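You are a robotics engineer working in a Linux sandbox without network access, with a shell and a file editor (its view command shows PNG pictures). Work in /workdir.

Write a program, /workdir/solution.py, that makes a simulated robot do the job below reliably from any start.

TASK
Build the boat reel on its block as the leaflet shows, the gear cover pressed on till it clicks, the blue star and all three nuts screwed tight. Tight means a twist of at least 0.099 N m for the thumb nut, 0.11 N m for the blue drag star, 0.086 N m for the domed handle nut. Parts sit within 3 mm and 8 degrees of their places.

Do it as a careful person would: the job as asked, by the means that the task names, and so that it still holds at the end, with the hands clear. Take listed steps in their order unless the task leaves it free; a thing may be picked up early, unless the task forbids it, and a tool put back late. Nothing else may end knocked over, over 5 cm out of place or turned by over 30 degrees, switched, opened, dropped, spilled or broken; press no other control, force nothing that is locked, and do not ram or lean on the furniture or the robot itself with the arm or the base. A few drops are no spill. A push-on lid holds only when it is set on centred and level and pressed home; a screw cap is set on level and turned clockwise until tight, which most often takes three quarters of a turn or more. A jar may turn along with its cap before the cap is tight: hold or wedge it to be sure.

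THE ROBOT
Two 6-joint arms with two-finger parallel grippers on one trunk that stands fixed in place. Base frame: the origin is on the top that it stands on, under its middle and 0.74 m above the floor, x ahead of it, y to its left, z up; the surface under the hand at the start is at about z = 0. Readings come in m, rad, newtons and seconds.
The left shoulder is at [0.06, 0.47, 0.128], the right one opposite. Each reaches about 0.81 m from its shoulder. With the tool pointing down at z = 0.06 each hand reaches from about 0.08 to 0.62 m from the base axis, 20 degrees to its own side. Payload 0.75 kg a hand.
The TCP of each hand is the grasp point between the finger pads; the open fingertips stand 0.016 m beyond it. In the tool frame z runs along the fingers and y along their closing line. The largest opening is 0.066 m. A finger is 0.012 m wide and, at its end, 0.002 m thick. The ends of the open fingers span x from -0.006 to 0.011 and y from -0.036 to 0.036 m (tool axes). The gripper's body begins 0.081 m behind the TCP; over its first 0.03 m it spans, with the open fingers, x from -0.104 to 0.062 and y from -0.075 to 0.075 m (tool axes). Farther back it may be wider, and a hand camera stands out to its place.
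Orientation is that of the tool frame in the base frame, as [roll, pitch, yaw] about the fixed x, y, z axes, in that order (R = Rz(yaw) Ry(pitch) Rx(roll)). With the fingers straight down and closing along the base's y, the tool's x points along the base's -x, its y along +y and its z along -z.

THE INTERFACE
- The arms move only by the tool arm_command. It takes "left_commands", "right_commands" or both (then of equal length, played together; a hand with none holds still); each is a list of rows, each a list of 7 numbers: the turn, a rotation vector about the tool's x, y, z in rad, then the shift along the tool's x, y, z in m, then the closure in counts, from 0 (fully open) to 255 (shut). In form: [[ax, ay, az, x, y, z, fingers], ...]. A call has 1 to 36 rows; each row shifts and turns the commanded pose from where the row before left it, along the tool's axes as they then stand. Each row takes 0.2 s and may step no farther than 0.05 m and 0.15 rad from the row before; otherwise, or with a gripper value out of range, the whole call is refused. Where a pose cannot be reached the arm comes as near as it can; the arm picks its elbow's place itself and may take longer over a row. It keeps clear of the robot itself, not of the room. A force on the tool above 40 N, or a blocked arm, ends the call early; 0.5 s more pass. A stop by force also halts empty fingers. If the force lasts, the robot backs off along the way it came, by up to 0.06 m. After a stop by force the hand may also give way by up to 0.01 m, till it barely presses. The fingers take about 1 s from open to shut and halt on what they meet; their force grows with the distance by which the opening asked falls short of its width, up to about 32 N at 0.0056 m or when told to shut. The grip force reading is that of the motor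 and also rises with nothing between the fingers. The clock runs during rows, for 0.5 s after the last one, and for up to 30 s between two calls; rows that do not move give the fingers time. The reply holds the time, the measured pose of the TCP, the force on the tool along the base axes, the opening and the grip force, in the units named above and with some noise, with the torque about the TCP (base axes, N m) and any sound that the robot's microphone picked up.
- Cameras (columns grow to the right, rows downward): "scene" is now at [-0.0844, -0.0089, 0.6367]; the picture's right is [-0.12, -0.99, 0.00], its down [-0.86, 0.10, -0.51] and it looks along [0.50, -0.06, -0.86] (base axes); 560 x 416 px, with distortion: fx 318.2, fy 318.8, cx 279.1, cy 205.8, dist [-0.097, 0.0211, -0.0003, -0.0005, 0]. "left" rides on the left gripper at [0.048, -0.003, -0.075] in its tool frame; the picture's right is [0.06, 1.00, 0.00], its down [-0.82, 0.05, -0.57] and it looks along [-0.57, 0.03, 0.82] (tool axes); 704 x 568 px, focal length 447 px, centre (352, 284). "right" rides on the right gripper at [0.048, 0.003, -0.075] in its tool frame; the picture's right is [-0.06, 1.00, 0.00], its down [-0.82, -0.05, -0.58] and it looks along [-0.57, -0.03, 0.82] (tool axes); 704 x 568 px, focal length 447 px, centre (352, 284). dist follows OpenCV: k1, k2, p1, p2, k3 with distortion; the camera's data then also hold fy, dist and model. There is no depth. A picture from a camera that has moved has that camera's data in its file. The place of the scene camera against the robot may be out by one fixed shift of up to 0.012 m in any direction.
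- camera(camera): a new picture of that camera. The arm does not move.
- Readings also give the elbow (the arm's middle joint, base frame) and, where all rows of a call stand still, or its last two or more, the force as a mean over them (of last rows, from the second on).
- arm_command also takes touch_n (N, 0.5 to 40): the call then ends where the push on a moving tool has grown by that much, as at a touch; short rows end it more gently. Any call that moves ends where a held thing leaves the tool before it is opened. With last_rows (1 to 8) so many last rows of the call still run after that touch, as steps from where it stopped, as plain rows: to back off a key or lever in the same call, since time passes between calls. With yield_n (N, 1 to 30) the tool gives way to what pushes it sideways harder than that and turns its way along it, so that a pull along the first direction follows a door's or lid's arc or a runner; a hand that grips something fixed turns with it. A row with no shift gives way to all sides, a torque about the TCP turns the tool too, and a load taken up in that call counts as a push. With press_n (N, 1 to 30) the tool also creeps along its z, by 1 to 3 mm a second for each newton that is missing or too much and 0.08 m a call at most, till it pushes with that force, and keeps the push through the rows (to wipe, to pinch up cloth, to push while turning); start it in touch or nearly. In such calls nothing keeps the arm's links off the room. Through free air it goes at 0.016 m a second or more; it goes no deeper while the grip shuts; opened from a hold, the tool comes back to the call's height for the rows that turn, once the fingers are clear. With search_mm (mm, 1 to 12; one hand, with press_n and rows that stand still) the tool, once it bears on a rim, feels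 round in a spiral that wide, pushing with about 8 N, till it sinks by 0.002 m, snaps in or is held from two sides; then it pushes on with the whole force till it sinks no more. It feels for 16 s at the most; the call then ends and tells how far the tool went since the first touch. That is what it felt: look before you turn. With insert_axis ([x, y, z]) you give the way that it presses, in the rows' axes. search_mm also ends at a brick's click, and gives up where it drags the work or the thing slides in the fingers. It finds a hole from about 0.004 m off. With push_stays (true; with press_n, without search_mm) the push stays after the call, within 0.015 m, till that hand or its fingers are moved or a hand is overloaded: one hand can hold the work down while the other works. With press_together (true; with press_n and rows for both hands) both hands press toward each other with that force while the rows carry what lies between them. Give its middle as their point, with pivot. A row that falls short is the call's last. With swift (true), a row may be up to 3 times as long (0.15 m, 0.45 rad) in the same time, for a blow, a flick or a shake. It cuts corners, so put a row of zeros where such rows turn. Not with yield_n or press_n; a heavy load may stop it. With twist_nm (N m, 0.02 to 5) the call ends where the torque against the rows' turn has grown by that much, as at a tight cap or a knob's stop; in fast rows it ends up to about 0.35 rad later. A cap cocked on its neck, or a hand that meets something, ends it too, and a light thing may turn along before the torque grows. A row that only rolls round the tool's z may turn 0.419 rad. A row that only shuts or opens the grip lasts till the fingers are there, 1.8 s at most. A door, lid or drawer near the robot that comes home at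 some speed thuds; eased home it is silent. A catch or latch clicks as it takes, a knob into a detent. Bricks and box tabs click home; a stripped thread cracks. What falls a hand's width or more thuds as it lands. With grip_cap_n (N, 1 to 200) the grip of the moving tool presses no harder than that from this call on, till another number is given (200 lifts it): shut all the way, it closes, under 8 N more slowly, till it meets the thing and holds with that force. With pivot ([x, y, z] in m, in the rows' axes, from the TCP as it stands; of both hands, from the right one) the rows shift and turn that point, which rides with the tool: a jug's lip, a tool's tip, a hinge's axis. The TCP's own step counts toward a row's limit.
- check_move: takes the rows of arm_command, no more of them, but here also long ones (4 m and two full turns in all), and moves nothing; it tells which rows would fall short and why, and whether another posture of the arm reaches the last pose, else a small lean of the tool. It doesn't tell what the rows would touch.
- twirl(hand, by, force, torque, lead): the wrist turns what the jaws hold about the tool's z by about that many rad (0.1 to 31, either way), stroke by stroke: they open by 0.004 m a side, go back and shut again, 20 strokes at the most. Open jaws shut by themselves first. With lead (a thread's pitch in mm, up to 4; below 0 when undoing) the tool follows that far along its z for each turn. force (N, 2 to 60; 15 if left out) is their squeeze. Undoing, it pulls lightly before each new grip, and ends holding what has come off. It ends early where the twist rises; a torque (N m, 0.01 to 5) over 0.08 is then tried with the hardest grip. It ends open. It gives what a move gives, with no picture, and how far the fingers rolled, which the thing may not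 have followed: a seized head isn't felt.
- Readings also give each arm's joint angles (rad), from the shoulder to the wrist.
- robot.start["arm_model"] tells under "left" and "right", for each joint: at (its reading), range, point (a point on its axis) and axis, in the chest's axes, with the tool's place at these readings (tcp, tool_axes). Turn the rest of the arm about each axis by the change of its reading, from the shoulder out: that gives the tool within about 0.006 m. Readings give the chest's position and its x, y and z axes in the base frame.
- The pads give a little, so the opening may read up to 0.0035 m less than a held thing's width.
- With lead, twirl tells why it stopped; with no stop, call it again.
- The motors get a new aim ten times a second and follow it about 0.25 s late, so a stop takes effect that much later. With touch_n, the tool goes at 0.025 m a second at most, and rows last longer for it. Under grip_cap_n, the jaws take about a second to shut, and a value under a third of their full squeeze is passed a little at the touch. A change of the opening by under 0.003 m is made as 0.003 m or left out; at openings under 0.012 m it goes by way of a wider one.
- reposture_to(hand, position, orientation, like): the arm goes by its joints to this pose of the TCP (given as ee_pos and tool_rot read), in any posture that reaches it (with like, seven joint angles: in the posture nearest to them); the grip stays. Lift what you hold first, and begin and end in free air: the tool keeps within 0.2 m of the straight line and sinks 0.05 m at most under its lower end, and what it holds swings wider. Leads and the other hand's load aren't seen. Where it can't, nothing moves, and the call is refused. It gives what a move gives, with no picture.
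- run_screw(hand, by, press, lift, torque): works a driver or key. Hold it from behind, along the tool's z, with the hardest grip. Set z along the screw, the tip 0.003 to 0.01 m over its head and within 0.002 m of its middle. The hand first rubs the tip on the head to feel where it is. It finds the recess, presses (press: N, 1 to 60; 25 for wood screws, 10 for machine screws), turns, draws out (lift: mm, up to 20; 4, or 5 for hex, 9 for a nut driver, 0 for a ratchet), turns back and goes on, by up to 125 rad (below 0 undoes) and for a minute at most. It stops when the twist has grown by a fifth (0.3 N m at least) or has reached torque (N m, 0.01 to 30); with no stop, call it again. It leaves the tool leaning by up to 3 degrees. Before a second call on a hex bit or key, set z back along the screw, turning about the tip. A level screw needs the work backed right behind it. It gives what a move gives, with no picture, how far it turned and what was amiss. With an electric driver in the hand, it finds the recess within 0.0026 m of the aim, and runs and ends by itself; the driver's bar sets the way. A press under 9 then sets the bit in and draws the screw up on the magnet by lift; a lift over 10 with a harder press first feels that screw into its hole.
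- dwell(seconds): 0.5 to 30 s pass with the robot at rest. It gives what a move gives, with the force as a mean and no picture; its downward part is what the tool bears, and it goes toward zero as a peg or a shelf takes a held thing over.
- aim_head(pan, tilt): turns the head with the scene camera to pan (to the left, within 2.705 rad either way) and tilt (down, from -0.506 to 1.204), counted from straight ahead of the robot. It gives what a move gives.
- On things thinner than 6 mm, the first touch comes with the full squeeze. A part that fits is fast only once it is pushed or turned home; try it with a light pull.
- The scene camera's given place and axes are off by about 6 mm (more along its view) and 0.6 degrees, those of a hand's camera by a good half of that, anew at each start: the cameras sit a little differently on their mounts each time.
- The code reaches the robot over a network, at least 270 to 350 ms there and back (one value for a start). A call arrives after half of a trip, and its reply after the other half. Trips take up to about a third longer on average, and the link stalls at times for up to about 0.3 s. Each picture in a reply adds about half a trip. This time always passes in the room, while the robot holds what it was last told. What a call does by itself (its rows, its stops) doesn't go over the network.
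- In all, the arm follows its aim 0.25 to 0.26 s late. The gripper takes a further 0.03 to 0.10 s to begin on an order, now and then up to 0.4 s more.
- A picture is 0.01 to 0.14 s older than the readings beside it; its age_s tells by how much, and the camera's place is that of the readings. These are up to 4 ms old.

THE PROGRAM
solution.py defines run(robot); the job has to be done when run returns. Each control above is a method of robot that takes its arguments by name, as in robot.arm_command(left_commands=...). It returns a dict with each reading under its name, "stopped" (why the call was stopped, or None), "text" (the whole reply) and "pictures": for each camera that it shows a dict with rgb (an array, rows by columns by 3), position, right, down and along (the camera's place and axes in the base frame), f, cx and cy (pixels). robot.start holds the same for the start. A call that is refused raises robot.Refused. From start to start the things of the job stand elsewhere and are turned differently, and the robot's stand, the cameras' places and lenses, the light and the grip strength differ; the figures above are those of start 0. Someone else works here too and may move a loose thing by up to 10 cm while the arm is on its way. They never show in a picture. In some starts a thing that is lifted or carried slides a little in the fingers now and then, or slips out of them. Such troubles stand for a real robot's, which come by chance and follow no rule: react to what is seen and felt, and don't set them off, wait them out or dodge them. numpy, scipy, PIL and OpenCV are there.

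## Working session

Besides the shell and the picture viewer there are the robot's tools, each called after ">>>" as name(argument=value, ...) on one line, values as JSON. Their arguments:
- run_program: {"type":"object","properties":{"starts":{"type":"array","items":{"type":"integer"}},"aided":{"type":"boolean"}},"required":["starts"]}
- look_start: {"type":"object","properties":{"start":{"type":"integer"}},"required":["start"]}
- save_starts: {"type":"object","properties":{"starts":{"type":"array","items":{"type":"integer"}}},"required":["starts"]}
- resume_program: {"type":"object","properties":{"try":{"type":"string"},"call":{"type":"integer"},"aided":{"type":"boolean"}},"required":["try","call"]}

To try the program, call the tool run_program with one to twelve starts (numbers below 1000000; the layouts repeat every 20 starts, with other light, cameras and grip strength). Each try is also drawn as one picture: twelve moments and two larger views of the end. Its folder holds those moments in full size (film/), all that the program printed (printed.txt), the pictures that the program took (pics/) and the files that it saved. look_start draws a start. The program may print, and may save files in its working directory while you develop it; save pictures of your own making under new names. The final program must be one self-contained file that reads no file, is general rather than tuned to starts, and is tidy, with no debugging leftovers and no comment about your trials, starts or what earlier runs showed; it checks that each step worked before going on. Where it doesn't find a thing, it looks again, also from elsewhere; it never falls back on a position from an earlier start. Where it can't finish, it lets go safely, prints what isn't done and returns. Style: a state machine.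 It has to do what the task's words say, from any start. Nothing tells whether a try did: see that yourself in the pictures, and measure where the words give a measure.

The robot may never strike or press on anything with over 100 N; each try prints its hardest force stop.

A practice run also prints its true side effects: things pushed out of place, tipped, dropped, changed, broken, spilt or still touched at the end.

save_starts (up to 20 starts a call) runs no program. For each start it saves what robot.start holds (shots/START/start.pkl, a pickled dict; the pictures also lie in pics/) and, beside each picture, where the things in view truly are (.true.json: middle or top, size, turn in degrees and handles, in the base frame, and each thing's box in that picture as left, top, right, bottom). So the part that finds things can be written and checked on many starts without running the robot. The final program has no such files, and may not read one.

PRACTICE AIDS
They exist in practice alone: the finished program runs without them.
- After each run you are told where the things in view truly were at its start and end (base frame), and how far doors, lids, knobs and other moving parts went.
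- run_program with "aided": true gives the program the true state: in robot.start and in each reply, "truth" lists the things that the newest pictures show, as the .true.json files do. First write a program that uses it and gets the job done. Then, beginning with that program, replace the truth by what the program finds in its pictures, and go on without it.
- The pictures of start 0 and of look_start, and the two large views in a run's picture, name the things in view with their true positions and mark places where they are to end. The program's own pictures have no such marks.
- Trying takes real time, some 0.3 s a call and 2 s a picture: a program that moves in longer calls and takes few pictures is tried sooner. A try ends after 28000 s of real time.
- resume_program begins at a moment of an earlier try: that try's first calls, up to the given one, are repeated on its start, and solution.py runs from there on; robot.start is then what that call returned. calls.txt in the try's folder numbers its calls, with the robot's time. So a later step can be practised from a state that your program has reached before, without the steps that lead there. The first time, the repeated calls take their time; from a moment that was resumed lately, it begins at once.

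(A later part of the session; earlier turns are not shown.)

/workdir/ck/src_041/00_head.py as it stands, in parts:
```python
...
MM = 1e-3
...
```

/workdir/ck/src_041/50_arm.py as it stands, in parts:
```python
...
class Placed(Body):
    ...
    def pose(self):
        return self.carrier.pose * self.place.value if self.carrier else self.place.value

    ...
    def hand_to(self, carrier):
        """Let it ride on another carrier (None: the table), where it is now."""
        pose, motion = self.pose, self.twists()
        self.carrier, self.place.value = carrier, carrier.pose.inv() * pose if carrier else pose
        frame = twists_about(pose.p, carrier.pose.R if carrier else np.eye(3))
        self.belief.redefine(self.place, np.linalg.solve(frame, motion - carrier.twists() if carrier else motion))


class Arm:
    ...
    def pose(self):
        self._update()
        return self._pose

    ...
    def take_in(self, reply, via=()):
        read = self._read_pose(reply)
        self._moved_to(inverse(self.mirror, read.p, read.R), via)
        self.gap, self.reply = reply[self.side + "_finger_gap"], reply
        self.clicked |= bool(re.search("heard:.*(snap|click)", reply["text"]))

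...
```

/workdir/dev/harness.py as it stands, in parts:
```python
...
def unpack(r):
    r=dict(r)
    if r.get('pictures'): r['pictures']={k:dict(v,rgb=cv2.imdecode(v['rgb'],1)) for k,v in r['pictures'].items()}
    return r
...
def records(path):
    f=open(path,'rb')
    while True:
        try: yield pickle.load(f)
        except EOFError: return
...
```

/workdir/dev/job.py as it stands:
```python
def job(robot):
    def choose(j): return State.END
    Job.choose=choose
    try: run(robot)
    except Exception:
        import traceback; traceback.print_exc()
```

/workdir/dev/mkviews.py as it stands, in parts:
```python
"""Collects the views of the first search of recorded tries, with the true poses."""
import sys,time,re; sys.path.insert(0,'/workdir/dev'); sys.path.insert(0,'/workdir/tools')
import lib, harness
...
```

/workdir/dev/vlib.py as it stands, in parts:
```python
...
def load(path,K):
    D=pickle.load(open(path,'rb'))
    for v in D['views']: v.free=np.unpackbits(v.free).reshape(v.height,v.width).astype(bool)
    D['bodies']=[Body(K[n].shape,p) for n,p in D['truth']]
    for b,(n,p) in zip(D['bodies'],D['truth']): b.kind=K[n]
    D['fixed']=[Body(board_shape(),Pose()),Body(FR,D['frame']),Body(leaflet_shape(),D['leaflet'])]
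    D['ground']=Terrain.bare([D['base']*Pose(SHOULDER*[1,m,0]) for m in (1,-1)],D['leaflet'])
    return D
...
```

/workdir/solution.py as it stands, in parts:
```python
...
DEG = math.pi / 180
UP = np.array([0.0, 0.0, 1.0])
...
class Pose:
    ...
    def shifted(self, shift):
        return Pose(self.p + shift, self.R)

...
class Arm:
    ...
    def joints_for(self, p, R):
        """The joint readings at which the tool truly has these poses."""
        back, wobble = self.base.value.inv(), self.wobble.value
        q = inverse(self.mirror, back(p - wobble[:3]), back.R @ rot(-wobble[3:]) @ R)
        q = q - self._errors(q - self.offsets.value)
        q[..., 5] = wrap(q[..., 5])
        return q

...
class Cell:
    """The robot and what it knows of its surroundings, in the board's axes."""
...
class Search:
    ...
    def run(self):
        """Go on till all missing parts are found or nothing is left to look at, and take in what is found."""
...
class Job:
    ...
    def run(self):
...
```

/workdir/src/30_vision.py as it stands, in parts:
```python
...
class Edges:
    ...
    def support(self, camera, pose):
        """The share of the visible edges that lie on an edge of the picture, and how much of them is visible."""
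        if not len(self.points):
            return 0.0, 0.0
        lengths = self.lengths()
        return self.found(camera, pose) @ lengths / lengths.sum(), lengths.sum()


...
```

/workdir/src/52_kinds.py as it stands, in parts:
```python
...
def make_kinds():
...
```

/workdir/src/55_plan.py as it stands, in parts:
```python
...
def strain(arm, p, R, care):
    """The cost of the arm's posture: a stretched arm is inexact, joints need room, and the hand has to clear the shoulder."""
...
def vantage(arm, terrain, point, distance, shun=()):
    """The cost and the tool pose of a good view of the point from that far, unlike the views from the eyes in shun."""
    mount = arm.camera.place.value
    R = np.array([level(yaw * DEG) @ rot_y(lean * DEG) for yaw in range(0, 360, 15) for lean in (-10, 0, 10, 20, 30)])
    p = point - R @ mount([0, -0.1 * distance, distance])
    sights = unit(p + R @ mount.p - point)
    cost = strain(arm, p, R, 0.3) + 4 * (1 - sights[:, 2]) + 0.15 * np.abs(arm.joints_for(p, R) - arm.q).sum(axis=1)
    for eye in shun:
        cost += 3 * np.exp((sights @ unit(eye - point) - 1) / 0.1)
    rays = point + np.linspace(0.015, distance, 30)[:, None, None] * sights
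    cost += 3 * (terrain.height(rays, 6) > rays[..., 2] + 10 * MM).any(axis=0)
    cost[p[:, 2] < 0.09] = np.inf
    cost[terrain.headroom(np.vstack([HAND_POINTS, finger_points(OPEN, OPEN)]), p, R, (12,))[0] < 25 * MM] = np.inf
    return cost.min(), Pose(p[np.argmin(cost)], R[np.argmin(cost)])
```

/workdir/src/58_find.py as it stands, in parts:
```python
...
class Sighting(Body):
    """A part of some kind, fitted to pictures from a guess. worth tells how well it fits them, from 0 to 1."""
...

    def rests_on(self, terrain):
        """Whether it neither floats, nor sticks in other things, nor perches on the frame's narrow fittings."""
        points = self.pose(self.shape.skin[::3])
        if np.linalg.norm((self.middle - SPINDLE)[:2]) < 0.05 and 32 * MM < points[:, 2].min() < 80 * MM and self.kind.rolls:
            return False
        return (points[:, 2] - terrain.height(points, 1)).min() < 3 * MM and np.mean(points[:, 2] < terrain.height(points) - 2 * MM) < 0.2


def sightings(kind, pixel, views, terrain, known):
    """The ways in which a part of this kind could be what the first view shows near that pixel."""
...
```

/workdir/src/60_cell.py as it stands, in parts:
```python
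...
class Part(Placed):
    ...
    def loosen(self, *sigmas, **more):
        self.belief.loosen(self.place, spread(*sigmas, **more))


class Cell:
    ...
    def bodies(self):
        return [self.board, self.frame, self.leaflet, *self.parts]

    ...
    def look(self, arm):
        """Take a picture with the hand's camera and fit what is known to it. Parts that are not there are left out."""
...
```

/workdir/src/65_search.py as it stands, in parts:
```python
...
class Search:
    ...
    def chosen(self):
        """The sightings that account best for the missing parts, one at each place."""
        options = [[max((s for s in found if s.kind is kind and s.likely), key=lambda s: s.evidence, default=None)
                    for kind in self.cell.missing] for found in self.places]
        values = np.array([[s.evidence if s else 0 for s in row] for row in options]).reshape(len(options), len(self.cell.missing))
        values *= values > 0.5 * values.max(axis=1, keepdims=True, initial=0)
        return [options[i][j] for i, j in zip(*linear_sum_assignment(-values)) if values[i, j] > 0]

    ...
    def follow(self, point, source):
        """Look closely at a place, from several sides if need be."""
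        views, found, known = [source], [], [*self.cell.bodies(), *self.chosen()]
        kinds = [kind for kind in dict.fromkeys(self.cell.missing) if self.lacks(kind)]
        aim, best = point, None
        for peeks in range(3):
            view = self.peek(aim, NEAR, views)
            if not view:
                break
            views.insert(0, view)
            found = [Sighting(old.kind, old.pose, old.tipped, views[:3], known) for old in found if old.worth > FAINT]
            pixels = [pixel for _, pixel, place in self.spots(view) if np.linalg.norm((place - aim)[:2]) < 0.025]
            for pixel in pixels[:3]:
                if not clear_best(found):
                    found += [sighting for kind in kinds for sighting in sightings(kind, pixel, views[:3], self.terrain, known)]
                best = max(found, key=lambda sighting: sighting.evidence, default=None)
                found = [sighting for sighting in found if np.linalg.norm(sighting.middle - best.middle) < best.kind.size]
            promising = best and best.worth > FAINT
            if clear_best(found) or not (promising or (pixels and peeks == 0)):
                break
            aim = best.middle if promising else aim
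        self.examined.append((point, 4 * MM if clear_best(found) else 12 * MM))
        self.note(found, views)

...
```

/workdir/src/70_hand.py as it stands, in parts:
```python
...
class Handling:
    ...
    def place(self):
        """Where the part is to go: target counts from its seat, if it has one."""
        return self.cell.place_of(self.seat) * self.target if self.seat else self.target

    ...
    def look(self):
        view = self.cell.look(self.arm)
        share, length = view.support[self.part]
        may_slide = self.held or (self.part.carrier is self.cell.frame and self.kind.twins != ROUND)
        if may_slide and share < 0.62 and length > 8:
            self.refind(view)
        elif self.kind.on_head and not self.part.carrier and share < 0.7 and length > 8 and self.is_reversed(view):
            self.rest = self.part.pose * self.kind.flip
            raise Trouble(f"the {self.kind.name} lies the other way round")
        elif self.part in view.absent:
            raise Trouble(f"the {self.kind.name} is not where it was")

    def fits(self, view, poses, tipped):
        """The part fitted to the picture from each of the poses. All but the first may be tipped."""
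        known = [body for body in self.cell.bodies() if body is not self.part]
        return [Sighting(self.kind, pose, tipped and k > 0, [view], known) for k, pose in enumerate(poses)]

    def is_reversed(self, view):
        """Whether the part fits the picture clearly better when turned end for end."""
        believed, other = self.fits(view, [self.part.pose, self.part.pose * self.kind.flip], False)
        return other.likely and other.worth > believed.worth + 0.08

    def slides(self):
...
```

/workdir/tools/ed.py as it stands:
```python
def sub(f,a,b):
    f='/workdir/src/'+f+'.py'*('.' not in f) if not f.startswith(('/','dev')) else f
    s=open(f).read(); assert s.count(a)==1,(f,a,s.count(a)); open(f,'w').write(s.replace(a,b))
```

```bash
cd /workdir; cat > /tmp/e3.py <<'EOF'
import sys; sys.path.insert(0,'/workdir/tools')
from ed import sub
sub('55_plan.py','for yaw in range(0, 360, 15) for lean in (-10, 0, 10, 20, 30)])','for yaw in range(0, 360, 15) for lean in range(-10, 51, 10)])')
sub('55_plan.py','''    cost = strain(arm, p, R, 0.3) + 4 * (1 - sights[:, 2]) + 0.15''','''    cost = strain(arm, p, R, 0.3) + 4 * (1 - sights[:, 2]) + 2 * (R[:, 2, 2] > -0.8) + 0.15''')
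sub('58_find.py','''    def rests_on(self, terrain):''','''    def tops(self, part):
        """Whether it is right over that part, and so only a second sight of it."""
        return np.linalg.norm((self.middle - part.pose(part.kind.middle))[:2]) < 12 * MM

    def rests_on(self, terrain):''')
sub('65_search.py','''        views, found, known = [source], [], [*self.cell.bodies(), *self.chosen()]
''','''        views, found, known, parts = [source], [], self.cell.bodies() + self.chosen(), self.cell.parts + self.chosen()
''')
sub('65_search.py','''                    found += [sighting for kind in kinds for sighting in sightings(kind, pixel, views[:3], self.terrain, known)]
''','''                    found += [sighting for kind in kinds for sighting in sightings(kind, pixel, views[:3], self.terrain, known)
                              if not any(map(sighting.tops, parts))]
''')
EOF
python /tmp/e3.py
cat > dev/v7.py <<'EOF'
"""Both ways round of a thumb nut in the views of a pick and the first carry, starting from the right and from the wrong belief."""
import sys,re,copy; sys.path.insert(0,'/workdir/dev')
import os; os.environ["OMP_NUM_THREADS"]=os.environ["OPENBLAS_NUM_THREADS"]="1"
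import lib, harness
from lib import *
class Fake:
    def camera(s,camera): return s.reply
K=make_kinds(); kind=K['thumb nut']; FL=kind.flip; out=[]; ims=[]
for d in sorted(glob.glob('/workdir/runs/03[247]_start*'))[int(sys.argv[1])::2]:
    log=open(d+'/log.txt').read(); L=None
    for m in re.finditer(r'^PICK thumb nut (\w+) t=\d+ call (\d+).*from \[(.*?)\] tilt (\d+)\n((?:  .*\n)*)(\w+).*\n((?:  .*\n)*)(\w+)',log,re.M):
        if m[6]!='CARRY' or m[8] not in('FIT','SET_DOWN') or 'refind' in m[5]+m[7]: continue
        n0=int(m[2]); L=L or [l for l in harness.records(d+'/rec.pkl') if l[0]!='note']; res=[]
        for wrong in (0,1):
            try: j=pickle.load(open(f'{d}/ck{n0}.pkl','rb'))
            except Exception: break
            cell=j.cell; f=Fake()
            for p in cell.parts: p.kind=K[p.kind.name]; p.shape=p.kind.shape
            part=min([p for p in cell.parts if p.kind is kind],key=lambda p:np.linalg.norm((p.pose.p*1e3-np.array(m[3].split(),float))[:2]))
            if wrong: part.place.value=part.place.value*FL
            for a in cell.arms: a.robot=f
            k=0
            for name,kw,r in L[n0+1:]:
                if name=='camera':
                    if kw['camera']=='scene': continue
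                    arm=[a for a in cell.arms if a.side==kw['camera']][0]
                    if k==3: part.hand_to(arm); part.loosen(0.7,1.5,0.4)
                    if k>3: part.loosen(*[(0.4,1,0.3),(0.6,1.5,0.4),(0.2,0.5)][k-4])
                    f.reply=harness.unpack(r); v=cell.look(arm); k+=1
                    known=[b for b in cell.bodies() if b is not part]
                    F=[Sighting(kind,p,False,[v],known) for p in (part.pose,part.pose*FL)][::1-2*wrong]
                    res.append([F[0].worth,F[0].evidence,F[1].worth,F[1].evidence,*v.support[part]])
                    if k==7: break
                elif 'left_ee_pos' in r:
                    for a in cell.arms:
                        if a.side+'_commands' in kw or kw.get('hand')==a.side: a.take_in(r)
        if len(res)==14: out.append((d.split('/')[-1],n0,int(m[4]),np.array(res)))
pickle.dump(out,open(f'/workdir/ck/v7_{sys.argv[1]}.pkl','wb'))
EOF
cat > dev/v8.py <<'EOF'
import pickle,numpy as np
np.set_printoptions(precision=2,suppress=True,linewidth=200)
R=sum((pickle.load(open(f'/workdir/ck/v7_{k}.pkl','rb')) for k in (0,1)),[])
for name,lo,hi in (('up',-1,30),('lying',60,120),('flipped',150,181)):
    r=[x for x in R if lo<x[2]<hi]; A=np.array([x[3] for x in r]); print(name,len(r))
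    for k in range(14):
        print('  ','wrong' if k>6 else 'right','look',k%7,'dworth',np.sort(A[:,k,0]-A[:,k,2])[:4],'%.2f'%np.median(A[:,k,0]-A[:,k,2]),'true worth',np.percentile(A[:,k,0],[0,50]),'support',np.percentile(A[:,k,4],[0,50,100]))
    det=(A[:,7:,4]<0.7)&(A[:,7:,0]>0.6)&(A[:,7:,0]>A[:,7:,2]+0.08); false=(A[:,:7,4]<0.7)&(A[:,:7,2]>0.6)&(A[:,:7,2]>A[:,:7,0]+0.08)
    print('  detected',det[:,:3].any(axis=1).sum(),det.any(axis=1).sum(),'false',false.sum(axis=0))
EOF
time (python dev/v7.py 0 & python dev/v7.py 1; wait); python dev/v8.py
```

```text
up 84
   right look 0 dworth [0.18 0.2  0.23 0.23] 0.31 true worth [0.69 0.77] support [0.75 0.84 0.95]
   right look 1 dworth [0.17 0.2  0.21 0.22] 0.32 true worth [0.59 0.76] support [0.68 0.84 0.94]
   right look 2 dworth [0.18 0.2  0.2  0.22] 0.35 true worth [0.64 0.76] support [0.75 0.86 0.92]
   right look 3 dworth [0.17 0.18 0.19 0.24] 0.38 true worth [0.64 0.75] support [0.74 0.86 0.93]
   right look 4 dworth [0.14 0.14 0.14 0.17] 0.40 true worth [0.6  0.75] support [0.72 0.85 0.95]
   right look 5 dworth [0.11 0.12 0.14 0.16] 0.37 true worth [0.62 0.73] support [0.72 0.87 0.96]
   right look 6 dworth [0.16 0.16 0.17 0.17] 0.36 true worth [0.61 0.73] support [0.72 0.88 0.96]
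   wrong look 0 dworth [0.19 0.21 0.22 0.23] 0.32 true worth [0.69 0.77] support [0.38 0.49 0.66]
   wrong look 1 dworth [0.19 0.21 0.21 0.21] 0.30 true worth [0.59 0.76] support [0.38 0.49 0.63]
   wrong look 2 dworth [0.18 0.19 0.19 0.21] 0.31 true worth [0.64 0.75] support [0.39 0.49 0.77]
   wrong look 3 dworth [0.07 0.11 0.12 0.17] 0.27 true worth [0.55 0.7 ] support [0.4  0.52 0.74]
   wrong look 4 dworth [-0.22  0.05  0.08  0.08] 0.23 true worth [0.21 0.67] support [0.35 0.51 0.72]
   wrong look 5 dworth [-0.3  -0.26 -0.23 -0.22] 0.18 true worth [0.15 0.61] support [0.36 0.56 0.73]
   wrong look 6 dworth [-0.31 -0.31 -0.3  -0.28] 0.19 true worth [0.14 0.62] support [0.41 0.56 0.69]
  detected 84 84 false [0 0 0 0 0 0 0]
lying 26
   right look 0 dworth [0.18 0.21 0.22 0.22] 0.30 true worth [0.64 0.7 ] support [0.5  0.82 0.93]
   right look 1 dworth [0.18 0.19 0.2  0.22] 0.31 true worth [0.59 0.71] support [0.49 0.83 0.95]
   right look 2 dworth [0.15 0.18 0.19 0.21] 0.31 true worth [0.62 0.77] support [0.48 0.86 0.95]
   right look 3 dworth [0.17 0.21 0.22 0.25] 0.34 true worth [0.57 0.75] support [0.76 0.88 0.93]
   right look 4 dworth [0.23 0.27 0.27 0.3 ] 0.36 true worth [0.67 0.72] support [0.79 0.86 0.92]
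   right look 5 dworth [0.08 0.12 0.22 0.25] 0.37 true worth [0.54 0.76] support [0.73 0.85 0.94]
   right look 6 dworth [0.09 0.12 0.21 0.23] 0.33 true worth [0.53 0.71] support [0.72 0.83 0.96]
   wrong look 0 dworth [0.2  0.21 0.22 0.23] 0.29 true worth [0.64 0.7 ] support [0.39 0.52 0.69]
   wrong look 1 dworth [0.16 0.17 0.18 0.23] 0.30 true worth [0.59 0.71] support [0.36 0.53 0.66]
   wrong look 2 dworth [0.15 0.18 0.18 0.19] 0.32 true worth [0.58 0.76] support [0.39 0.51 0.69]
   wrong look 3 dworth [-0.01  0.05  0.15  0.17] 0.29 true worth [0.37 0.72] support [0.36 0.57 0.75]
   wrong look 4 dworth [-0.07  0.    0.08  0.1 ] 0.27 true worth [0.16 0.68] support [0.39 0.52 0.78]
   wrong look 5 dworth [-0.12 -0.03 -0.    0.02] 0.16 true worth [0.33 0.62] support [0.42 0.58 0.71]
   wrong look 6 dworth [-0.12 -0.1  -0.02  0.  ] 0.13 true worth [0.33 0.57] support [0.44 0.57 0.7 ]
  detected 26 26 false [0 0 0 0 0 0 0]
flipped 11
   right look 0 dworth [0.15 0.25 0.28 0.3 ] 0.35 true worth [0.63 0.72] support [0.51 0.82 0.91]
   right look 1 dworth [0.21 0.25 0.29 0.29] 0.32 true worth [0.65 0.74] support [0.76 0.87 0.89]
   right look 2 dworth [0.05 0.13 0.14 0.18] 0.23 true worth [0.6  0.73] support [0.82 0.88 0.93]
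   right look 3 dworth [0.02 0.07 0.07 0.08] 0.21 true worth [0.64 0.69] support [0.84 0.9  0.94]
   right look 4 dworth [0.03 0.06 0.08 0.11] 0.20 true worth [0.65 0.72] support [0.8  0.9  0.92]
   right look 5 dworth [0.02 0.13 0.14 0.18] 0.20 true worth [0.59 0.67] support [0.79 0.85 0.91]
   right look 6 dworth [0.02 0.09 0.13 0.13] 0.18 true worth [0.61 0.69] support [0.7  0.85 0.92]
   wrong look 0 dworth [-0.1   0.11  0.28  0.28] 0.35 true worth [0.4  0.71] support [0.34 0.49 0.8 ]
   wrong look 1 dworth [-0.17  0.04  0.17  0.27] 0.29 true worth [0.37 0.73] support [0.42 0.53 0.8 ]
   wrong look 2 dworth [-0.13  0.05  0.11  0.13] 0.18 true worth [0.37 0.71] support [0.48 0.59 0.79]
   wrong look 3 dworth [-0.27 -0.08  0.01  0.05] 0.11 true worth [0.23 0.67] support [0.54 0.65 0.75]
   wrong look 4 dworth [-0.22 -0.01  0.01  0.05] 0.13 true worth [0.29 0.68] support [0.57 0.67 0.77]
   wrong look 5 dworth [-0.15 -0.01  0.04  0.06] 0.08 true worth [0.26 0.61] support [0.52 0.65 0.78]
   wrong look 6 dworth [-0.15 -0.08 -0.    0.03] 0.08 true worth [0.26 0.63] support [0.57 0.65 0.77]
  detected 9 9 false [0 0 0 0 0 0 0]
real	5m38.203s
user	10m30.686s
sys	0m12.007s
```

```bash
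cd /workdir; python - <<'EOF'
import pickle,numpy as np,re,cv2
np.set_printoptions(precision=2,suppress=True,linewidth=200)
R=sum((pickle.load(open(f'/workdir/ck/v7_{k}.pkl','rb')) for k in (0,1)),[])
ims=[]
for d,n0,t,A in R:
    if t>150:
        det=(A[7:10,4]<0.7)&(A[7:10,0]>0.6)&(A[7:10,0]>A[7:10,2]+0.08)
        print(d,n0,det,A[:3,[0,2,4]].ravel(),A[7:10,[0,2,4]].ravel())
        if not det.any():
            log=open(f'runs/{d}/log.txt').read(); i=log.index(f'call {n0} ',log.index(f'call {n0} ')+5); seg=log[i:i+1200]; print(seg[:900])
            ns=re.findall(r'look (\d+) ',seg)[:3]
            import glob
            ps=sorted(glob.glob(f'runs/{d}/pics/*.png'),key=lambda p:int(p.split('/')[-1].split('_')[0]))
            ps=[p for p in ps if int(p.split('/')[-1].split('_')[0])>n0 and 'scene' not in p][:3]
            ims+=[cv2.resize(cv2.imread(p)[120:420,200:500],None,fx=2,fy=2,interpolation=cv2.INTER_CUBIC) for p in ps]
cv2.imwrite('pics/m.png',np.vstack([np.hstack(ims[i:i+3]) for i in range(0,len(ims),3)]))
EOF
```

```text
032_start23 301 [False False False] [0.79 0.54 0.91 0.73 0.4  0.87 0.75 0.47 0.89] [0.76 0.65 0.8  0.65 0.61 0.8  0.72 0.61 0.79]
call 301 cpu 55 real 789 cost 27.3 from [-120.  303.   15.] tilt 176
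    look 79 reach l: arm [-0.5  0.  -0. ] free thumb_nut [0.2 0.  1.9 1.7 5.9 0. ] sup 0.91/55 frame 0.00/0 
    look 80 reach l: arm [-0.3 -0.  -0.1] free thumb_nut [ 0.2 -0.1  0.5 -0.  -0.1  0. ] sup 0.89/62 frame 0.00/0 
    look 81 pick l: arm [-0.3  0.1 -0.1] free thumb_nut [ 0.1 -0.   0.2 -0.1 -0.3 -0. ] sup 0.89/67 frame 0.00/0 
  close : t=815 gap 13.9 Mz 0.04 Fz 7 part [-119.5  302.7   17.2] tilt 178.2 yaw -11.3 tip [-121.   303.3    5.6] lean 49 roll -0.20 
    look 82 pick l: arm [ 0.1 -0.1  0. ] held thumb_nut [ 0.3  0.5 -0.2 -0.4 -0.5 -0.5] sup 0.89/46 frame 0.00/0 
    look 83 pick l: arm [ 0.1 -0.2  0. ] held thumb_nut [-0.1  0.1  0.1  0.2  0.1  0.2] sup 0.83/46 frame 0.00/0 
  pick : t=818 gap 13.9 Mz 0.15 Fz -8 part [-118.   302.5   42.5] tilt 178.9 yaw -59.5 tip [-119.2  302.5   30.7] lean 49 roll -0.2
032_start28 259 [ True  True  True] [0.71 0.43 0.84 0.73 0.38 0.88 0.73 0.5  0.93] [0.71 0.43 0.59 0.73 0.39 0.53 0.73 0.49 0.59]
032_start28 295 [ True  True  True] [0.64 0.29 0.73 0.71 0.5  0.83 0.71 0.58 0.84] [0.64 0.29 0.34 0.7  0.54 0.59 0.71 0.58 0.59]
037_start64 316 [ True  True  True] [0.72 0.42 0.51 0.77 0.35 0.87 0.69 0.43 0.88] [0.71 0.43 0.56 0.76 0.39 0.47 0.7  0.39 0.59]
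032_start24 338 [False False False] [0.68 0.53 0.74 0.75 0.42 0.84 0.75 0.42 0.86] [0.4  0.5  0.63 0.37 0.55 0.68 0.37 0.5  0.6 ]
call 338 cpu 65 real 926 cost 32.3 from [182.  41.  15.] tilt 177
    look 92 reach l: arm [-0.2  0.  -0.9] free thumb_nut [ 0.5  0.1  0.2 -0.7 -0.6 -0. ] sup 0.77/61 frame 0.00/0 
    look 93 reach l: arm [ 0.   0.2 -0.7] free thumb_nut [ 0.2 -0.1 -0.4  0.3  0.9  0. ] sup 0.87/64 frame 0.00/0 
    look 94 pick l: arm [0.1 0.1 0.1] free thumb_nut [ 0.1 -0.  -0.1  0.1  0.5  0. ] sup 0.89/66 frame 0.00/0 ABSENT ['leaflet 0.06/11']
  close : t=906 gap 13.9 Mz 0.17 Fz 4 part [182.7  40.6  14.8] tilt 178.3 yaw -30.5 tip [187.2  40.    3.9] lean 24 roll -1.25 
    look 95 pick l: arm [-0.  0.  0.] held thumb_nut [-0.5 -0.6  0.4  0.3  0.8 -0.2] sup 0.93/44 frame 0.00/0 ABSENT ['leaflet 0.02/14']
    look 96 pick l: arm [ 0.1  0.  -0.2] held thumb_nut [ 0.2 -0.1 -0.5  0.1 -0.2 -0.1] sup 0.93/45 frame 0.00/0 
  pick : t=909 gap 13.9 Mz -0.15 Fz -8 part [182.8  40.5  33.7] tilt 179.0 yaw -68.5 tip
032_start24 367 [ True  True  True] [0.63 0.3  0.7  0.65 0.35 0.76 0.68 0.54 0.82] [0.62 0.31 0.39 0.65 0.34 0.44 0.7  0.55 0.63]
034_start48 243 [ True  True  True] [0.72 0.35 0.82 0.74 0.32 0.87 0.73 0.42 0.89] [0.72 0.35 0.46 0.74 0.32 0.47 0.73 0.45 0.51]
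034_start48 262 [ True  True  True] [0.64 0.29 0.76 0.78 0.53 0.87 0.76 0.58 0.88] [0.65 0.28 0.38 0.77 0.51 0.59 0.76 0.58 0.55]
037_start63 355 [ True  True False] [0.73 0.3  0.84 0.74 0.45 0.87 0.6  0.55 0.83] [0.73 0.32 0.49 0.75 0.47 0.51 0.6  0.55 0.6 ]
037_start68 277 [ True  True  True] [0.74 0.36 0.87 0.7  0.29 0.85 0.69 0.36 0.89] [0.74 0.35 0.49 0.7  0.29 0.42 0.7  0.36 0.48]
037_start68 297 [ True  True  True] [0.78 0.34 0.85 0.79 0.5  0.89 0.78 0.56 0.91] [0.78 0.34 0.43 0.8  0.51 0.61 0.78 0.56 0.59]
```

View /workdir/pics/m.png

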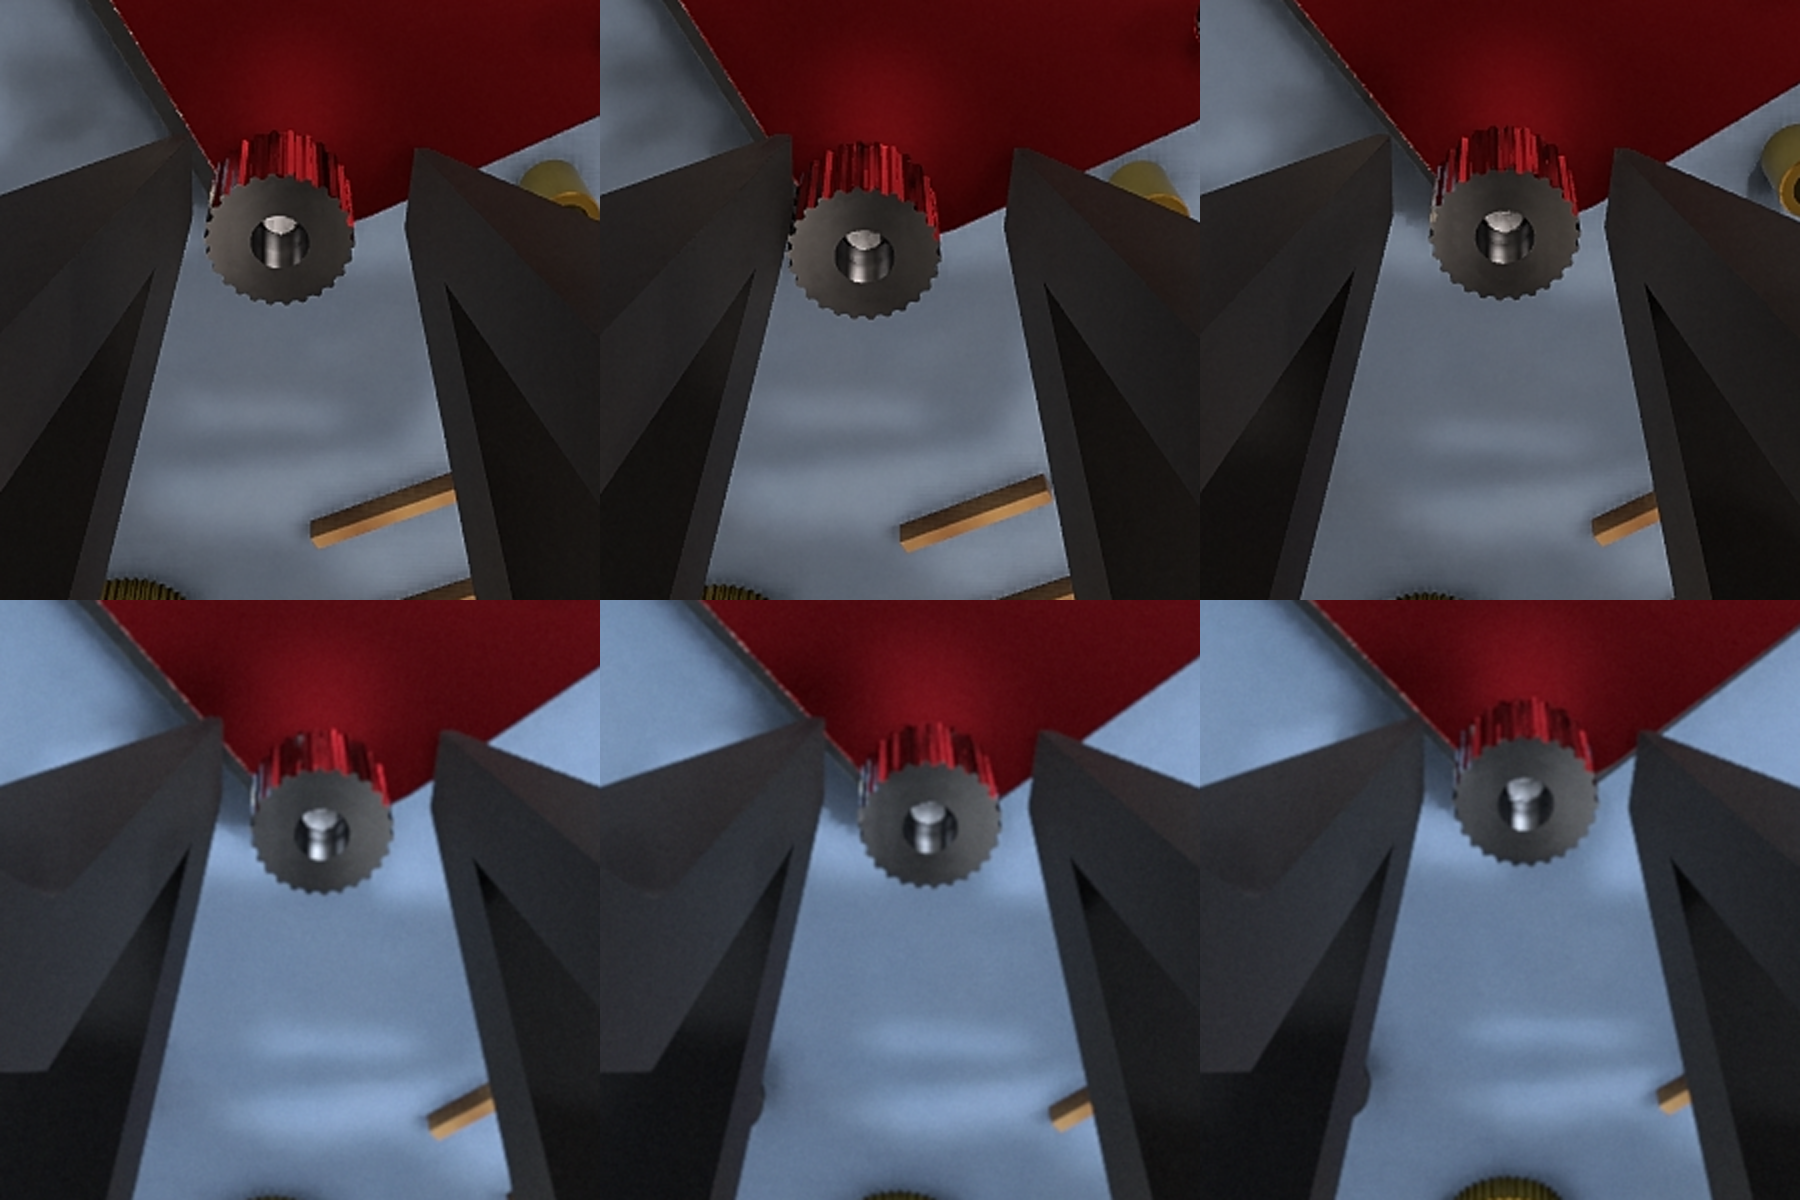

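```bash
cd /workdir; sed -e 's/F=\[Sighting(kind,p,False,\[v\],known) for p in (part.pose,part.pose\*FL)\]\[::1-2\*wrong\]/F=[Sighting(kind,p,False,[v],known) for p in (part.pose,part.pose*FL,part.pose*FL.shifted(4*MM*UP))]/' -e 's/res.append(\[F\[0\].worth,F\[0\].evidence,F\[1\].worth,F\[1\].evidence,\*v.support\[part\]\])/res.append([f.worth for f in F]+[v.support[part][0]])/' -e 's/if k==7: break/if k==3: break/' -e 's/len(res)==14/len(res)==6/' -e 's/v7_/v9_/' dev/v7.py > dev/v9.py; time (python dev/v9.py 0 & python dev/v9.py 1; wait); python - <<'EOF'
import pickle,numpy as np
np.set_printoptions(precision=2,suppress=True,linewidth=200)
R=sum((pickle.load(open(f'/workdir/ck/v9_{k}.pkl','rb')) for k in (0,1)),[])
for name,lo,hi in (('up',-1,30),('lying',60,120),('flipped',150,181)):
    A=np.array([x[3] for x in R if lo<x[2]<hi]); o=A[:,:,1:3].max(axis=2); m=o-A[:,:,0]; hit=(o>0.6)&(m>0.08)
    print(name,len(A),'false',hit[:,:3].sum(axis=0),'largest false margins',np.sort(m[:,:3].ravel())[-5:],'detected',hit[:,3:].any(axis=1).sum(),'least best margins',np.sort(m[:,3:].max(axis=1))[:4])
EOF
```

```text
up 84 false [0 0 0] largest false margins [-0.17 -0.17 -0.16 -0.16 -0.1 ] detected 84 least best margins [0.21 0.25 0.26 0.26]
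lying 26 false [0 0 0] largest false margins [-0.09 -0.09 -0.05 -0.05 -0.04] detected 26 least best margins [0.2  0.23 0.25 0.26]
flipped 11 false [0 0 0] largest false margins [-0.12 -0.12 -0.11 -0.11 -0.05] detected 11 least best margins [0.17 0.2  0.32 0.35]
real	2m24.690s
user	4m30.324s
sys	0m5.312s
```

```bash
cd /workdir; cat > /tmp/e4.py <<'EOF'
import sys; sys.path.insert(0,'/workdir/tools')
from ed import sub
sub('70_hand.py','not self.part.carrier and share < 0.7 and length > 8 and self.is_reversed(view)','not self.part.carrier and length > 8 and self.is_reversed(view)')
sub('70_hand.py','''        """Whether the part fits the picture clearly better when turned end for end."""
        believed, other = self.fits(view, [self.part.pose, self.part.pose * self.kind.flip], False)
        return other.likely and other.worth > believed.worth + 0.08
''','''        """Whether the part fits the picture clearly better when turned end for end. Its shoulder may pass for its top."""
        pose = self.part.pose
        believed, *others = self.fits(view, [pose] + [pose * self.kind.flip.shifted(up * UP) for up in (0, 4 * MM)], False)
        return any(other.likely and other.worth > believed.worth + 0.08 for other in others)
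''')
EOF
python /tmp/e4.py; python tools/build.py; awk 'length>140' solution.py; python dev/t_plan.py "range(20)" 0; cp dev/job_full.py dev/job.py; cp dev/stub.py solution.py
```

```text
    cost = strain(arm, p, R, 0.3) + 4 * (1 - sights[:, 2]) + 2 * (R[:, 2, 2] > -0.8) + 0.15 * np.abs(arm.joints_for(p, R) - arm.q).sum(axis=1)
0 domed r5>5[2] u0
1 thumb l50>40[9] l0>0[0] u0
2 spool l5>20[5] r10>10[0]
3 EARLY domed nut r30>30[8] | thumb r30>30[6] l0>0[0] u0 | thumb l50>40[18] l40>50[8] l0>0[0] u0 | drag r5>5[2] u6 | domed r5>5[2] u6
4 EARLY domed nut r43>43[12] | thumb l40>40[35] l40>50[26] l0>0[16] l40>50[12] l7>7[3] u8
5 
6 thumb l29>29[27] l40>50[8] l0>0[0] u0 | gear r26>40[6] l0>0[0]
7 thumb l20>20[7] l5>5[2] u6 | sleev r8>8[16] l43>47[8]
8 thumb l40>40[34] r50>40[26] r0>0[16] r40>50[12] l7>7[3] u7 | drag r5>5[5] u7 | domed r5>5[5] u7
9 thumb l7>7[5] u8
10 thumb l40>50[13] l5>5[2] u5
11 spool l30>30[6] r10>10[0] | thumb l5>5[2] u6 | domed r7>7[5] u0
12 thumb l0>0[16] l40>50[10] l5>5[2] u6
13 sleev r3>3[7] | domed r20>20[6] r0>0[0] u0
14 thumb l20>20[5] l0>0[0] u1
15 thumb l20>20[6] l0>0[0] u0 | thumb l15>15[13] l9>9[5] u10
16 spool l20>20[5] r10>10[0] | thumb l7>7[3] u8
17 thumb l5>5[4] u1
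18 thumb l30>30[9] l7>7[3] u7
19 thumb l0>0[15] l43>47[8] l0>0[0] u0
46.75231409072876
```

```bash
cd /workdir; cat > /tmp/e5.py <<'EOF'
import sys; sys.path.insert(0,'/workdir/tools')
from ed import sub
sub('55_plan.py','''    cost = strain(arm, p, R, 0.3) + 4 * (1 - sights[:, 2]) + 2 * (R[:, 2, 2] > -0.8) + 0.15 * np.abs(arm.joints_for(p, R) - arm.q).sum(axis=1)
''','''    cost = (strain(arm, p, R, 0.3) + 4 * (1 - sights[:, 2]) + 2 * (R[:, 2, 2] > -0.8)
            + 0.15 * np.abs(arm.joints_for(p, R) - arm.q).sum(axis=1))
''')
EOF
python /tmp/e5.py; cat > dev/job.py <<'EOF'
def job(robot):
    add=Cell.add; n=[0]
    def wrong(cell,s):
        add(cell,s); p=cell.parts[-1]
        if p.kind.on_head and p.pose.tilt>150*DEG and not n[0] and abs(cell.base.p[1]+.05)<.02:
            n[0]=1; p.place.value*=p.kind.flip; print('FORCED FLIP')
    Cell.add=wrong
    try: run(robot)
    except Exception:
        import traceback; traceback.print_exc()
EOF
cat solution.py
```

```text
import sys; sys.path.insert(0,'/workdir/dev')
import os; os.environ["OMP_NUM_THREADS"]=os.environ["OPENBLAS_NUM_THREADS"]="1"
import lib, harness
exec(open('/workdir/dev/x3.py').read(),lib.__dict__)
exec(open('/workdir/dev/job.py').read(),lib.__dict__)
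def run(robot):
    sys.stdout=sys.stderr=open("log.txt","w",buffering=1)
    lib.job(harness.Recorder(robot))
```

>>> run_program(starts=[48,123,128,104,130,131])

```text
start 48: the program ran to its end; ended at 2458 s after 1068 calls; force stops 0; side effects: none; picture: runs/045_start48/film.png
truly, at the start (base frame, m): spool with yellow line middle [0.045, -0.122, 0.02], turned 92.0 degrees; side plate middle [0.24, 0.228, 0.053], turned -90.0 degrees; steel pinion middle [0.255, 0.15, 0.021], turned -90.0 degrees; brass main gear middle [0.33, 0.22, 0.019], turned -90.0 degrees; black drag disc middle [0.325, 0.135, 0.023], turned -90.0 degrees; steel drag disc middle [0.325, 0.05, 0.023], turned -90.0 degrees; brass spacer sleeve middle [0.114, -0.195, 0.022], turned 120.0 degrees; crank handle middle [0.32, -0.1, 0.034], turned -90.0 degrees; thumb nut middle [0.366, 0.102, 0.022], turned -37.0 degrees; thumb nut middle [0.059, 0.273, 0.008], turned 66.0 degrees; black gear cover middle [0.374, -0.132, 0.025], turned -85.0 degrees; blue drag star middle [0.14, -0.146, 0.026], turned -90.0 degrees; domed handle nut middle [0.248, -0.115, 0.021], turned -156.0 degrees; boat reel frame middle [0.18, 0.042, 0.061], turned -90.0 degrees; boat reel leaflet middle [0.52, 0.047, 0.133], turned -89.0 degrees; boat reel board middle [0.24, 0.05, 0.013], turned -90.0 degrees
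truly, at the end (base frame, m): spool with yellow line middle [0.178, 0.049, 0.063], turned 14.0 degrees; side plate middle [0.177, 0.037, 0.117], turned -93.0 degrees; crank handle middle [0.176, 0.024, 0.151], turned -91.0 degrees; thumb nut middle [0.201, 0.071, 0.1], turned -174.0 degrees; thumb nut middle [0.157, 0.073, 0.1], turned 128.0 degrees; black gear cover middle [0.177, 0.03, 0.104], turned -93.0 degrees; blue drag star middle [0.175, 0.024, 0.131], turned 169.0 degrees; domed handle nut middle [0.177, 0.024, 0.148], turned 90.0 degrees

start 123: the program ran to its end; ended at 2315 s after 1002 calls; force stops 0; side effects: none; picture: runs/045_start123/film.png
truly, at the start (base frame, m): spool with yellow line middle [0.141, 0.334, 0.02], turned 88.0 degrees; side plate middle [0.24, 0.178, 0.053], turned -90.0 degrees; steel pinion middle [0.3, 0.049, 0.021], turned 58.0 degrees; brass main gear middle [0.33, 0.17, 0.019], turned -90.0 degrees; black drag disc middle [0.325, 0.085, 0.023], turned -90.0 degrees; steel drag disc middle [0.325, 0.0, 0.023], turned -90.0 degrees; brass spacer sleeve middle [0.169, 0.085, 0.022], turned 119.0 degrees; crank handle middle [0.32, -0.15, 0.034], turned -90.0 degrees; thumb nut middle [0.072, -0.122, 0.008], turned -120.0 degrees; thumb nut middle [0.12, 0.303, 0.008], turned -149.0 degrees; black gear cover middle [0.263, -0.303, 0.018], turned 103.0 degrees; blue drag star middle [0.14, -0.196, 0.026], turned -90.0 degrees; domed handle nut middle [0.093, -0.078, 0.021], turned -177.0 degrees; boat reel leaflet middle [0.518, -0.056, 0.133], turned -93.0 degrees
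truly, at the end (base frame, m): spool with yellow line middle [0.179, 0.0, 0.063], turned -166.0 degrees; side plate middle [0.179, -0.011, 0.117], turned -91.0 degrees; steel drag disc middle [0.179, -0.025, 0.107], turned 59.0 degrees; brass spacer sleeve middle [0.179, -0.025, 0.117], turned 126.0 degrees; crank handle middle [0.179, -0.024, 0.151], turned -92.0 degrees; thumb nut middle [0.202, 0.023, 0.1], turned 22.0 degrees; thumb nut middle [0.158, 0.024, 0.1], turned 133.0 degrees; black gear cover middle [0.179, -0.018, 0.104], turned -91.0 degrees; blue drag star middle [0.178, -0.026, 0.131], turned -118.0 degrees; domed handle nut middle [0.179, -0.024, 0.148], turned 20.0 degrees

start 128: the program ran to its end; ended at 2434 s after 1046 calls; force stops 0; side effects: none; picture: runs/045_start128/film.png
truly, at the start (base frame, m): spool with yellow line middle [0.045, -0.122, 0.02], turned 92.0 degrees; side plate middle [0.24, 0.228, 0.053], turned -90.0 degrees; steel pinion middle [0.255, 0.15, 0.021], turned -90.0 degrees; brass main gear middle [0.33, 0.22, 0.019], turned -90.0 degrees; black drag disc middle [0.325, 0.135, 0.023], turned -90.0 degrees; steel drag disc middle [0.325, 0.05, 0.023], turned -90.0 degrees; brass spacer sleeve middle [0.114, -0.195, 0.022], turned 121.0 degrees; crank handle middle [0.32, -0.1, 0.034], turned -90.0 degrees; thumb nut middle [0.366, 0.102, 0.022], turned -37.0 degrees; thumb nut middle [0.059, 0.273, 0.008], turned 66.0 degrees; black gear cover middle [0.374, -0.131, 0.025], turned -85.0 degrees; blue drag star middle [0.14, -0.146, 0.026], turned -90.0 degrees; domed handle nut middle [0.248, -0.115, 0.021], turned -156.0 degrees; boat reel leaflet middle [0.52, 0.047, 0.133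], turned -89.0 degrees; boat reel board middle [0.24, 0.05, 0.013], turned -90.0 degrees; boat reel frame middle [0.18, 0.042, 0.061], turned -90.0 degrees
truly, at the end (base frame, m): spool with yellow line middle [0.18, 0.05, 0.063], turned 16.0 degrees; side plate middle [0.18, 0.038, 0.117], turned -90.0 degrees; steel pinion middle [0.18, 0.05, 0.099], turned -7.0 degrees; brass main gear middle [0.18, 0.025, 0.097], turned -76.0 degrees; black drag disc middle [0.18, 0.025, 0.103], turned -136.0 degrees; steel drag disc middle [0.179, 0.025, 0.107], turned 14.0 degrees; crank handle middle [0.18, 0.025, 0.151], turned -91.0 degrees; thumb nut middle [0.158, 0.074, 0.1], turned 162.0 degrees; black gear cover middle [0.18, 0.032, 0.104], turned -90.0 degrees; blue drag star middle [0.179, 0.024, 0.131], turned -135.0 degrees; domed handle nut middle [0.18, 0.025, 0.148], turned 22.0 degrees

start 104: the program ran to its end; ended at 2447 s after 1053 calls; force stops 0; side effects: none; picture: runs/045_start104/film.png
truly, at the start (base frame, m): spool with yellow line middle [0.062, 0.232, 0.02], turned 111.0 degrees; side plate middle [0.24, 0.178, 0.053], turned -90.0 degrees; steel pinion middle [0.362, 0.102, 0.021], turned 124.0 degrees; brass main gear middle [0.33, 0.17, 0.019], turned -90.0 degrees; black drag disc middle [0.325, 0.085, 0.023], turned -90.0 degrees; steel drag disc middle [0.325, 0.0, 0.023], turned -90.0 degrees; brass spacer sleeve middle [0.095, 0.15, 0.022], turned -58.0 degrees; crank handle middle [0.32, -0.15, 0.034], turned -90.0 degrees; thumb nut middle [0.21, 0.321, 0.008], turned 101.0 degrees; thumb nut middle [0.423, 0.04, 0.008], turned 64.0 degrees; black gear cover middle [0.171, -0.283, 0.022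], turned 62.0 degrees; blue drag star middle [0.14, -0.196, 0.026], turned -90.0 degrees; domed handle nut middle [0.091, -0.026, 0.021], turned -139.0 degrees
truly, at the end (base frame, m): spool with yellow line middle [0.18, 0.001, 0.063], turned -167.0 degrees; side plate middle [0.181, -0.011, 0.117], turned -90.0 degrees; steel drag disc middle [0.181, -0.025, 0.107], turned -45.0 degrees; brass spacer sleeve middle [0.181, -0.024, 0.117], turned -7.0 degrees; crank handle middle [0.181, -0.024, 0.151], turned 90.0 degrees; thumb nut middle [0.202, 0.024, 0.1], turned 150.0 degrees; thumb nut middle [0.158, 0.024, 0.1], turned 67.0 degrees; black gear cover middle [0.181, -0.018, 0.104], turned -89.0 degrees; blue drag star middle [0.18, -0.025, 0.131], turned -117.0 degrees; domed handle nut middle [0.181, -0.024, 0.148], turned -177.0 degrees

start 130: the program ran to its end; ended at 2115 s after 890 calls; force stops 0; side effects: none; picture: runs/045_start130/film.png
truly, at the start (base frame, m): spool with yellow line middle [0.108, 0.193, 0.034], turned -117.0 degrees; side plate middle [0.24, 0.228, 0.053], turned -90.0 degrees; steel pinion middle [0.365, -0.026, 0.021], turned -38.0 degrees; brass main gear middle [0.33, 0.22, 0.019], turned -90.0 degrees; black drag disc middle [0.325, 0.135, 0.023], turned -90.0 degrees; steel drag disc middle [0.325, 0.05, 0.023], turned -90.0 degrees; brass spacer sleeve middle [0.094, -0.049, 0.022], turned -100.0 degrees; crank handle middle [0.32, -0.1, 0.034], turned -90.0 degrees; thumb nut middle [0.249, 0.348, 0.007], turned -180.0 degrees; thumb nut middle [0.371, 0.153, 0.022], turned -162.0 degrees; black gear cover middle [0.12, -0.241, 0.02], turned 43.0 degrees; blue drag star middle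 [0.14, -0.146, 0.026], turned -90.0 degrees; domed handle nut middle [0.226, -0.098, 0.021], turned 46.0 degrees; boat reel leaflet middle [0.51, 0.025, 0.133], turned -88.0 degrees; boat reel board middle [0.24, 0.05, 0.013], turned -90.0 degrees; boat reel frame middle [0.18, 0.042, 0.061], turned -90.0 degrees
truly, at the end (base frame, m): spool with yellow line middle [0.18, 0.05, 0.063], turned 107.0 degrees; side plate middle [0.18, 0.039, 0.117], turned -90.0 degrees; steel pinion middle [0.18, 0.049, 0.099], turned 111.0 degrees; brass main gear middle [0.18, 0.026, 0.097], turned -60.0 degrees; black drag disc middle [0.18, 0.025, 0.103], turned -90.0 degrees; steel drag disc middle [0.18, 0.025, 0.107], turned 135.0 degrees; brass spacer sleeve middle [0.18, 0.026, 0.117], turned -132.0 degrees; crank handle middle [0.18, 0.026, 0.151], turned 90.0 degrees; thumb nut middle [0.158, 0.073, 0.1], turned 131.0 degrees; black gear cover middle [0.181, 0.032, 0.104], turned -92.0 degrees; blue drag star middle [0.179, 0.025, 0.131], turned -145.0 degrees; domed handle nut middle [0.18, 0.026, 0.148], turned 46.0 degrees

start 131: the program ran to its end; ended at 3016 s after 1129 calls; force stops 0; side effects: none; picture: runs/045_start131/film.png
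truly, at the start (base frame, m): spool with yellow line middle [0.133, 0.336, 0.02], turned 53.0 degrees; side plate middle [0.24, 0.178, 0.053], turned -90.0 degrees; steel pinion middle [0.271, -0.048, 0.021], turned -103.0 degrees; brass main gear middle [0.33, 0.17, 0.019], turned -90.0 degrees; black drag disc middle [0.325, 0.085, 0.023], turned -90.0 degrees; steel drag disc middle [0.325, 0.0, 0.023], turned -90.0 degrees; brass spacer sleeve middle [0.053, -0.142, 0.008], turned -76.0 degrees; crank handle middle [0.32, -0.15, 0.034], turned -90.0 degrees; thumb nut middle [0.171, 0.264, 0.022], turned -13.0 degrees; thumb nut middle [0.236, 0.264, 0.022], turned 97.0 degrees; black gear cover middle [0.166, -0.342, 0.011], turned 174.0 degrees; blue drag star middle [0.14, -0.196, 0.026], turned -90.0 degrees; domed handle nut middle [0.193, -0.111, 0.021], turned -99.0 degrees
truly, at the end (base frame, m): spool with yellow line middle [0.18, 0.0, 0.063], turned 75.0 degrees; side plate middle [0.18, -0.012, 0.117], turned -91.0 degrees; steel pinion middle [0.18, 0.0, 0.099], turned -83.0 degrees; brass main gear middle [0.18, -0.025, 0.097], turned 149.0 degrees; black drag disc middle [0.18, -0.025, 0.103], turned -151.0 degrees; steel drag disc middle [0.18, -0.025, 0.107], turned 60.0 degrees; crank handle middle [0.18, -0.025, 0.151], turned 89.0 degrees; thumb nut middle [0.202, 0.023, 0.1], turned 41.0 degrees; thumb nut middle [0.158, 0.023, 0.1], turned -155.0 degrees; black gear cover middle [0.18, -0.019, 0.104], turned -90.0 degrees; blue drag star middle [0.181, -0.024, 0.131], turned 54.0 degrees; domed handle nut middle [0.18, -0.025, 0.148], turned -69.0 degrees
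```

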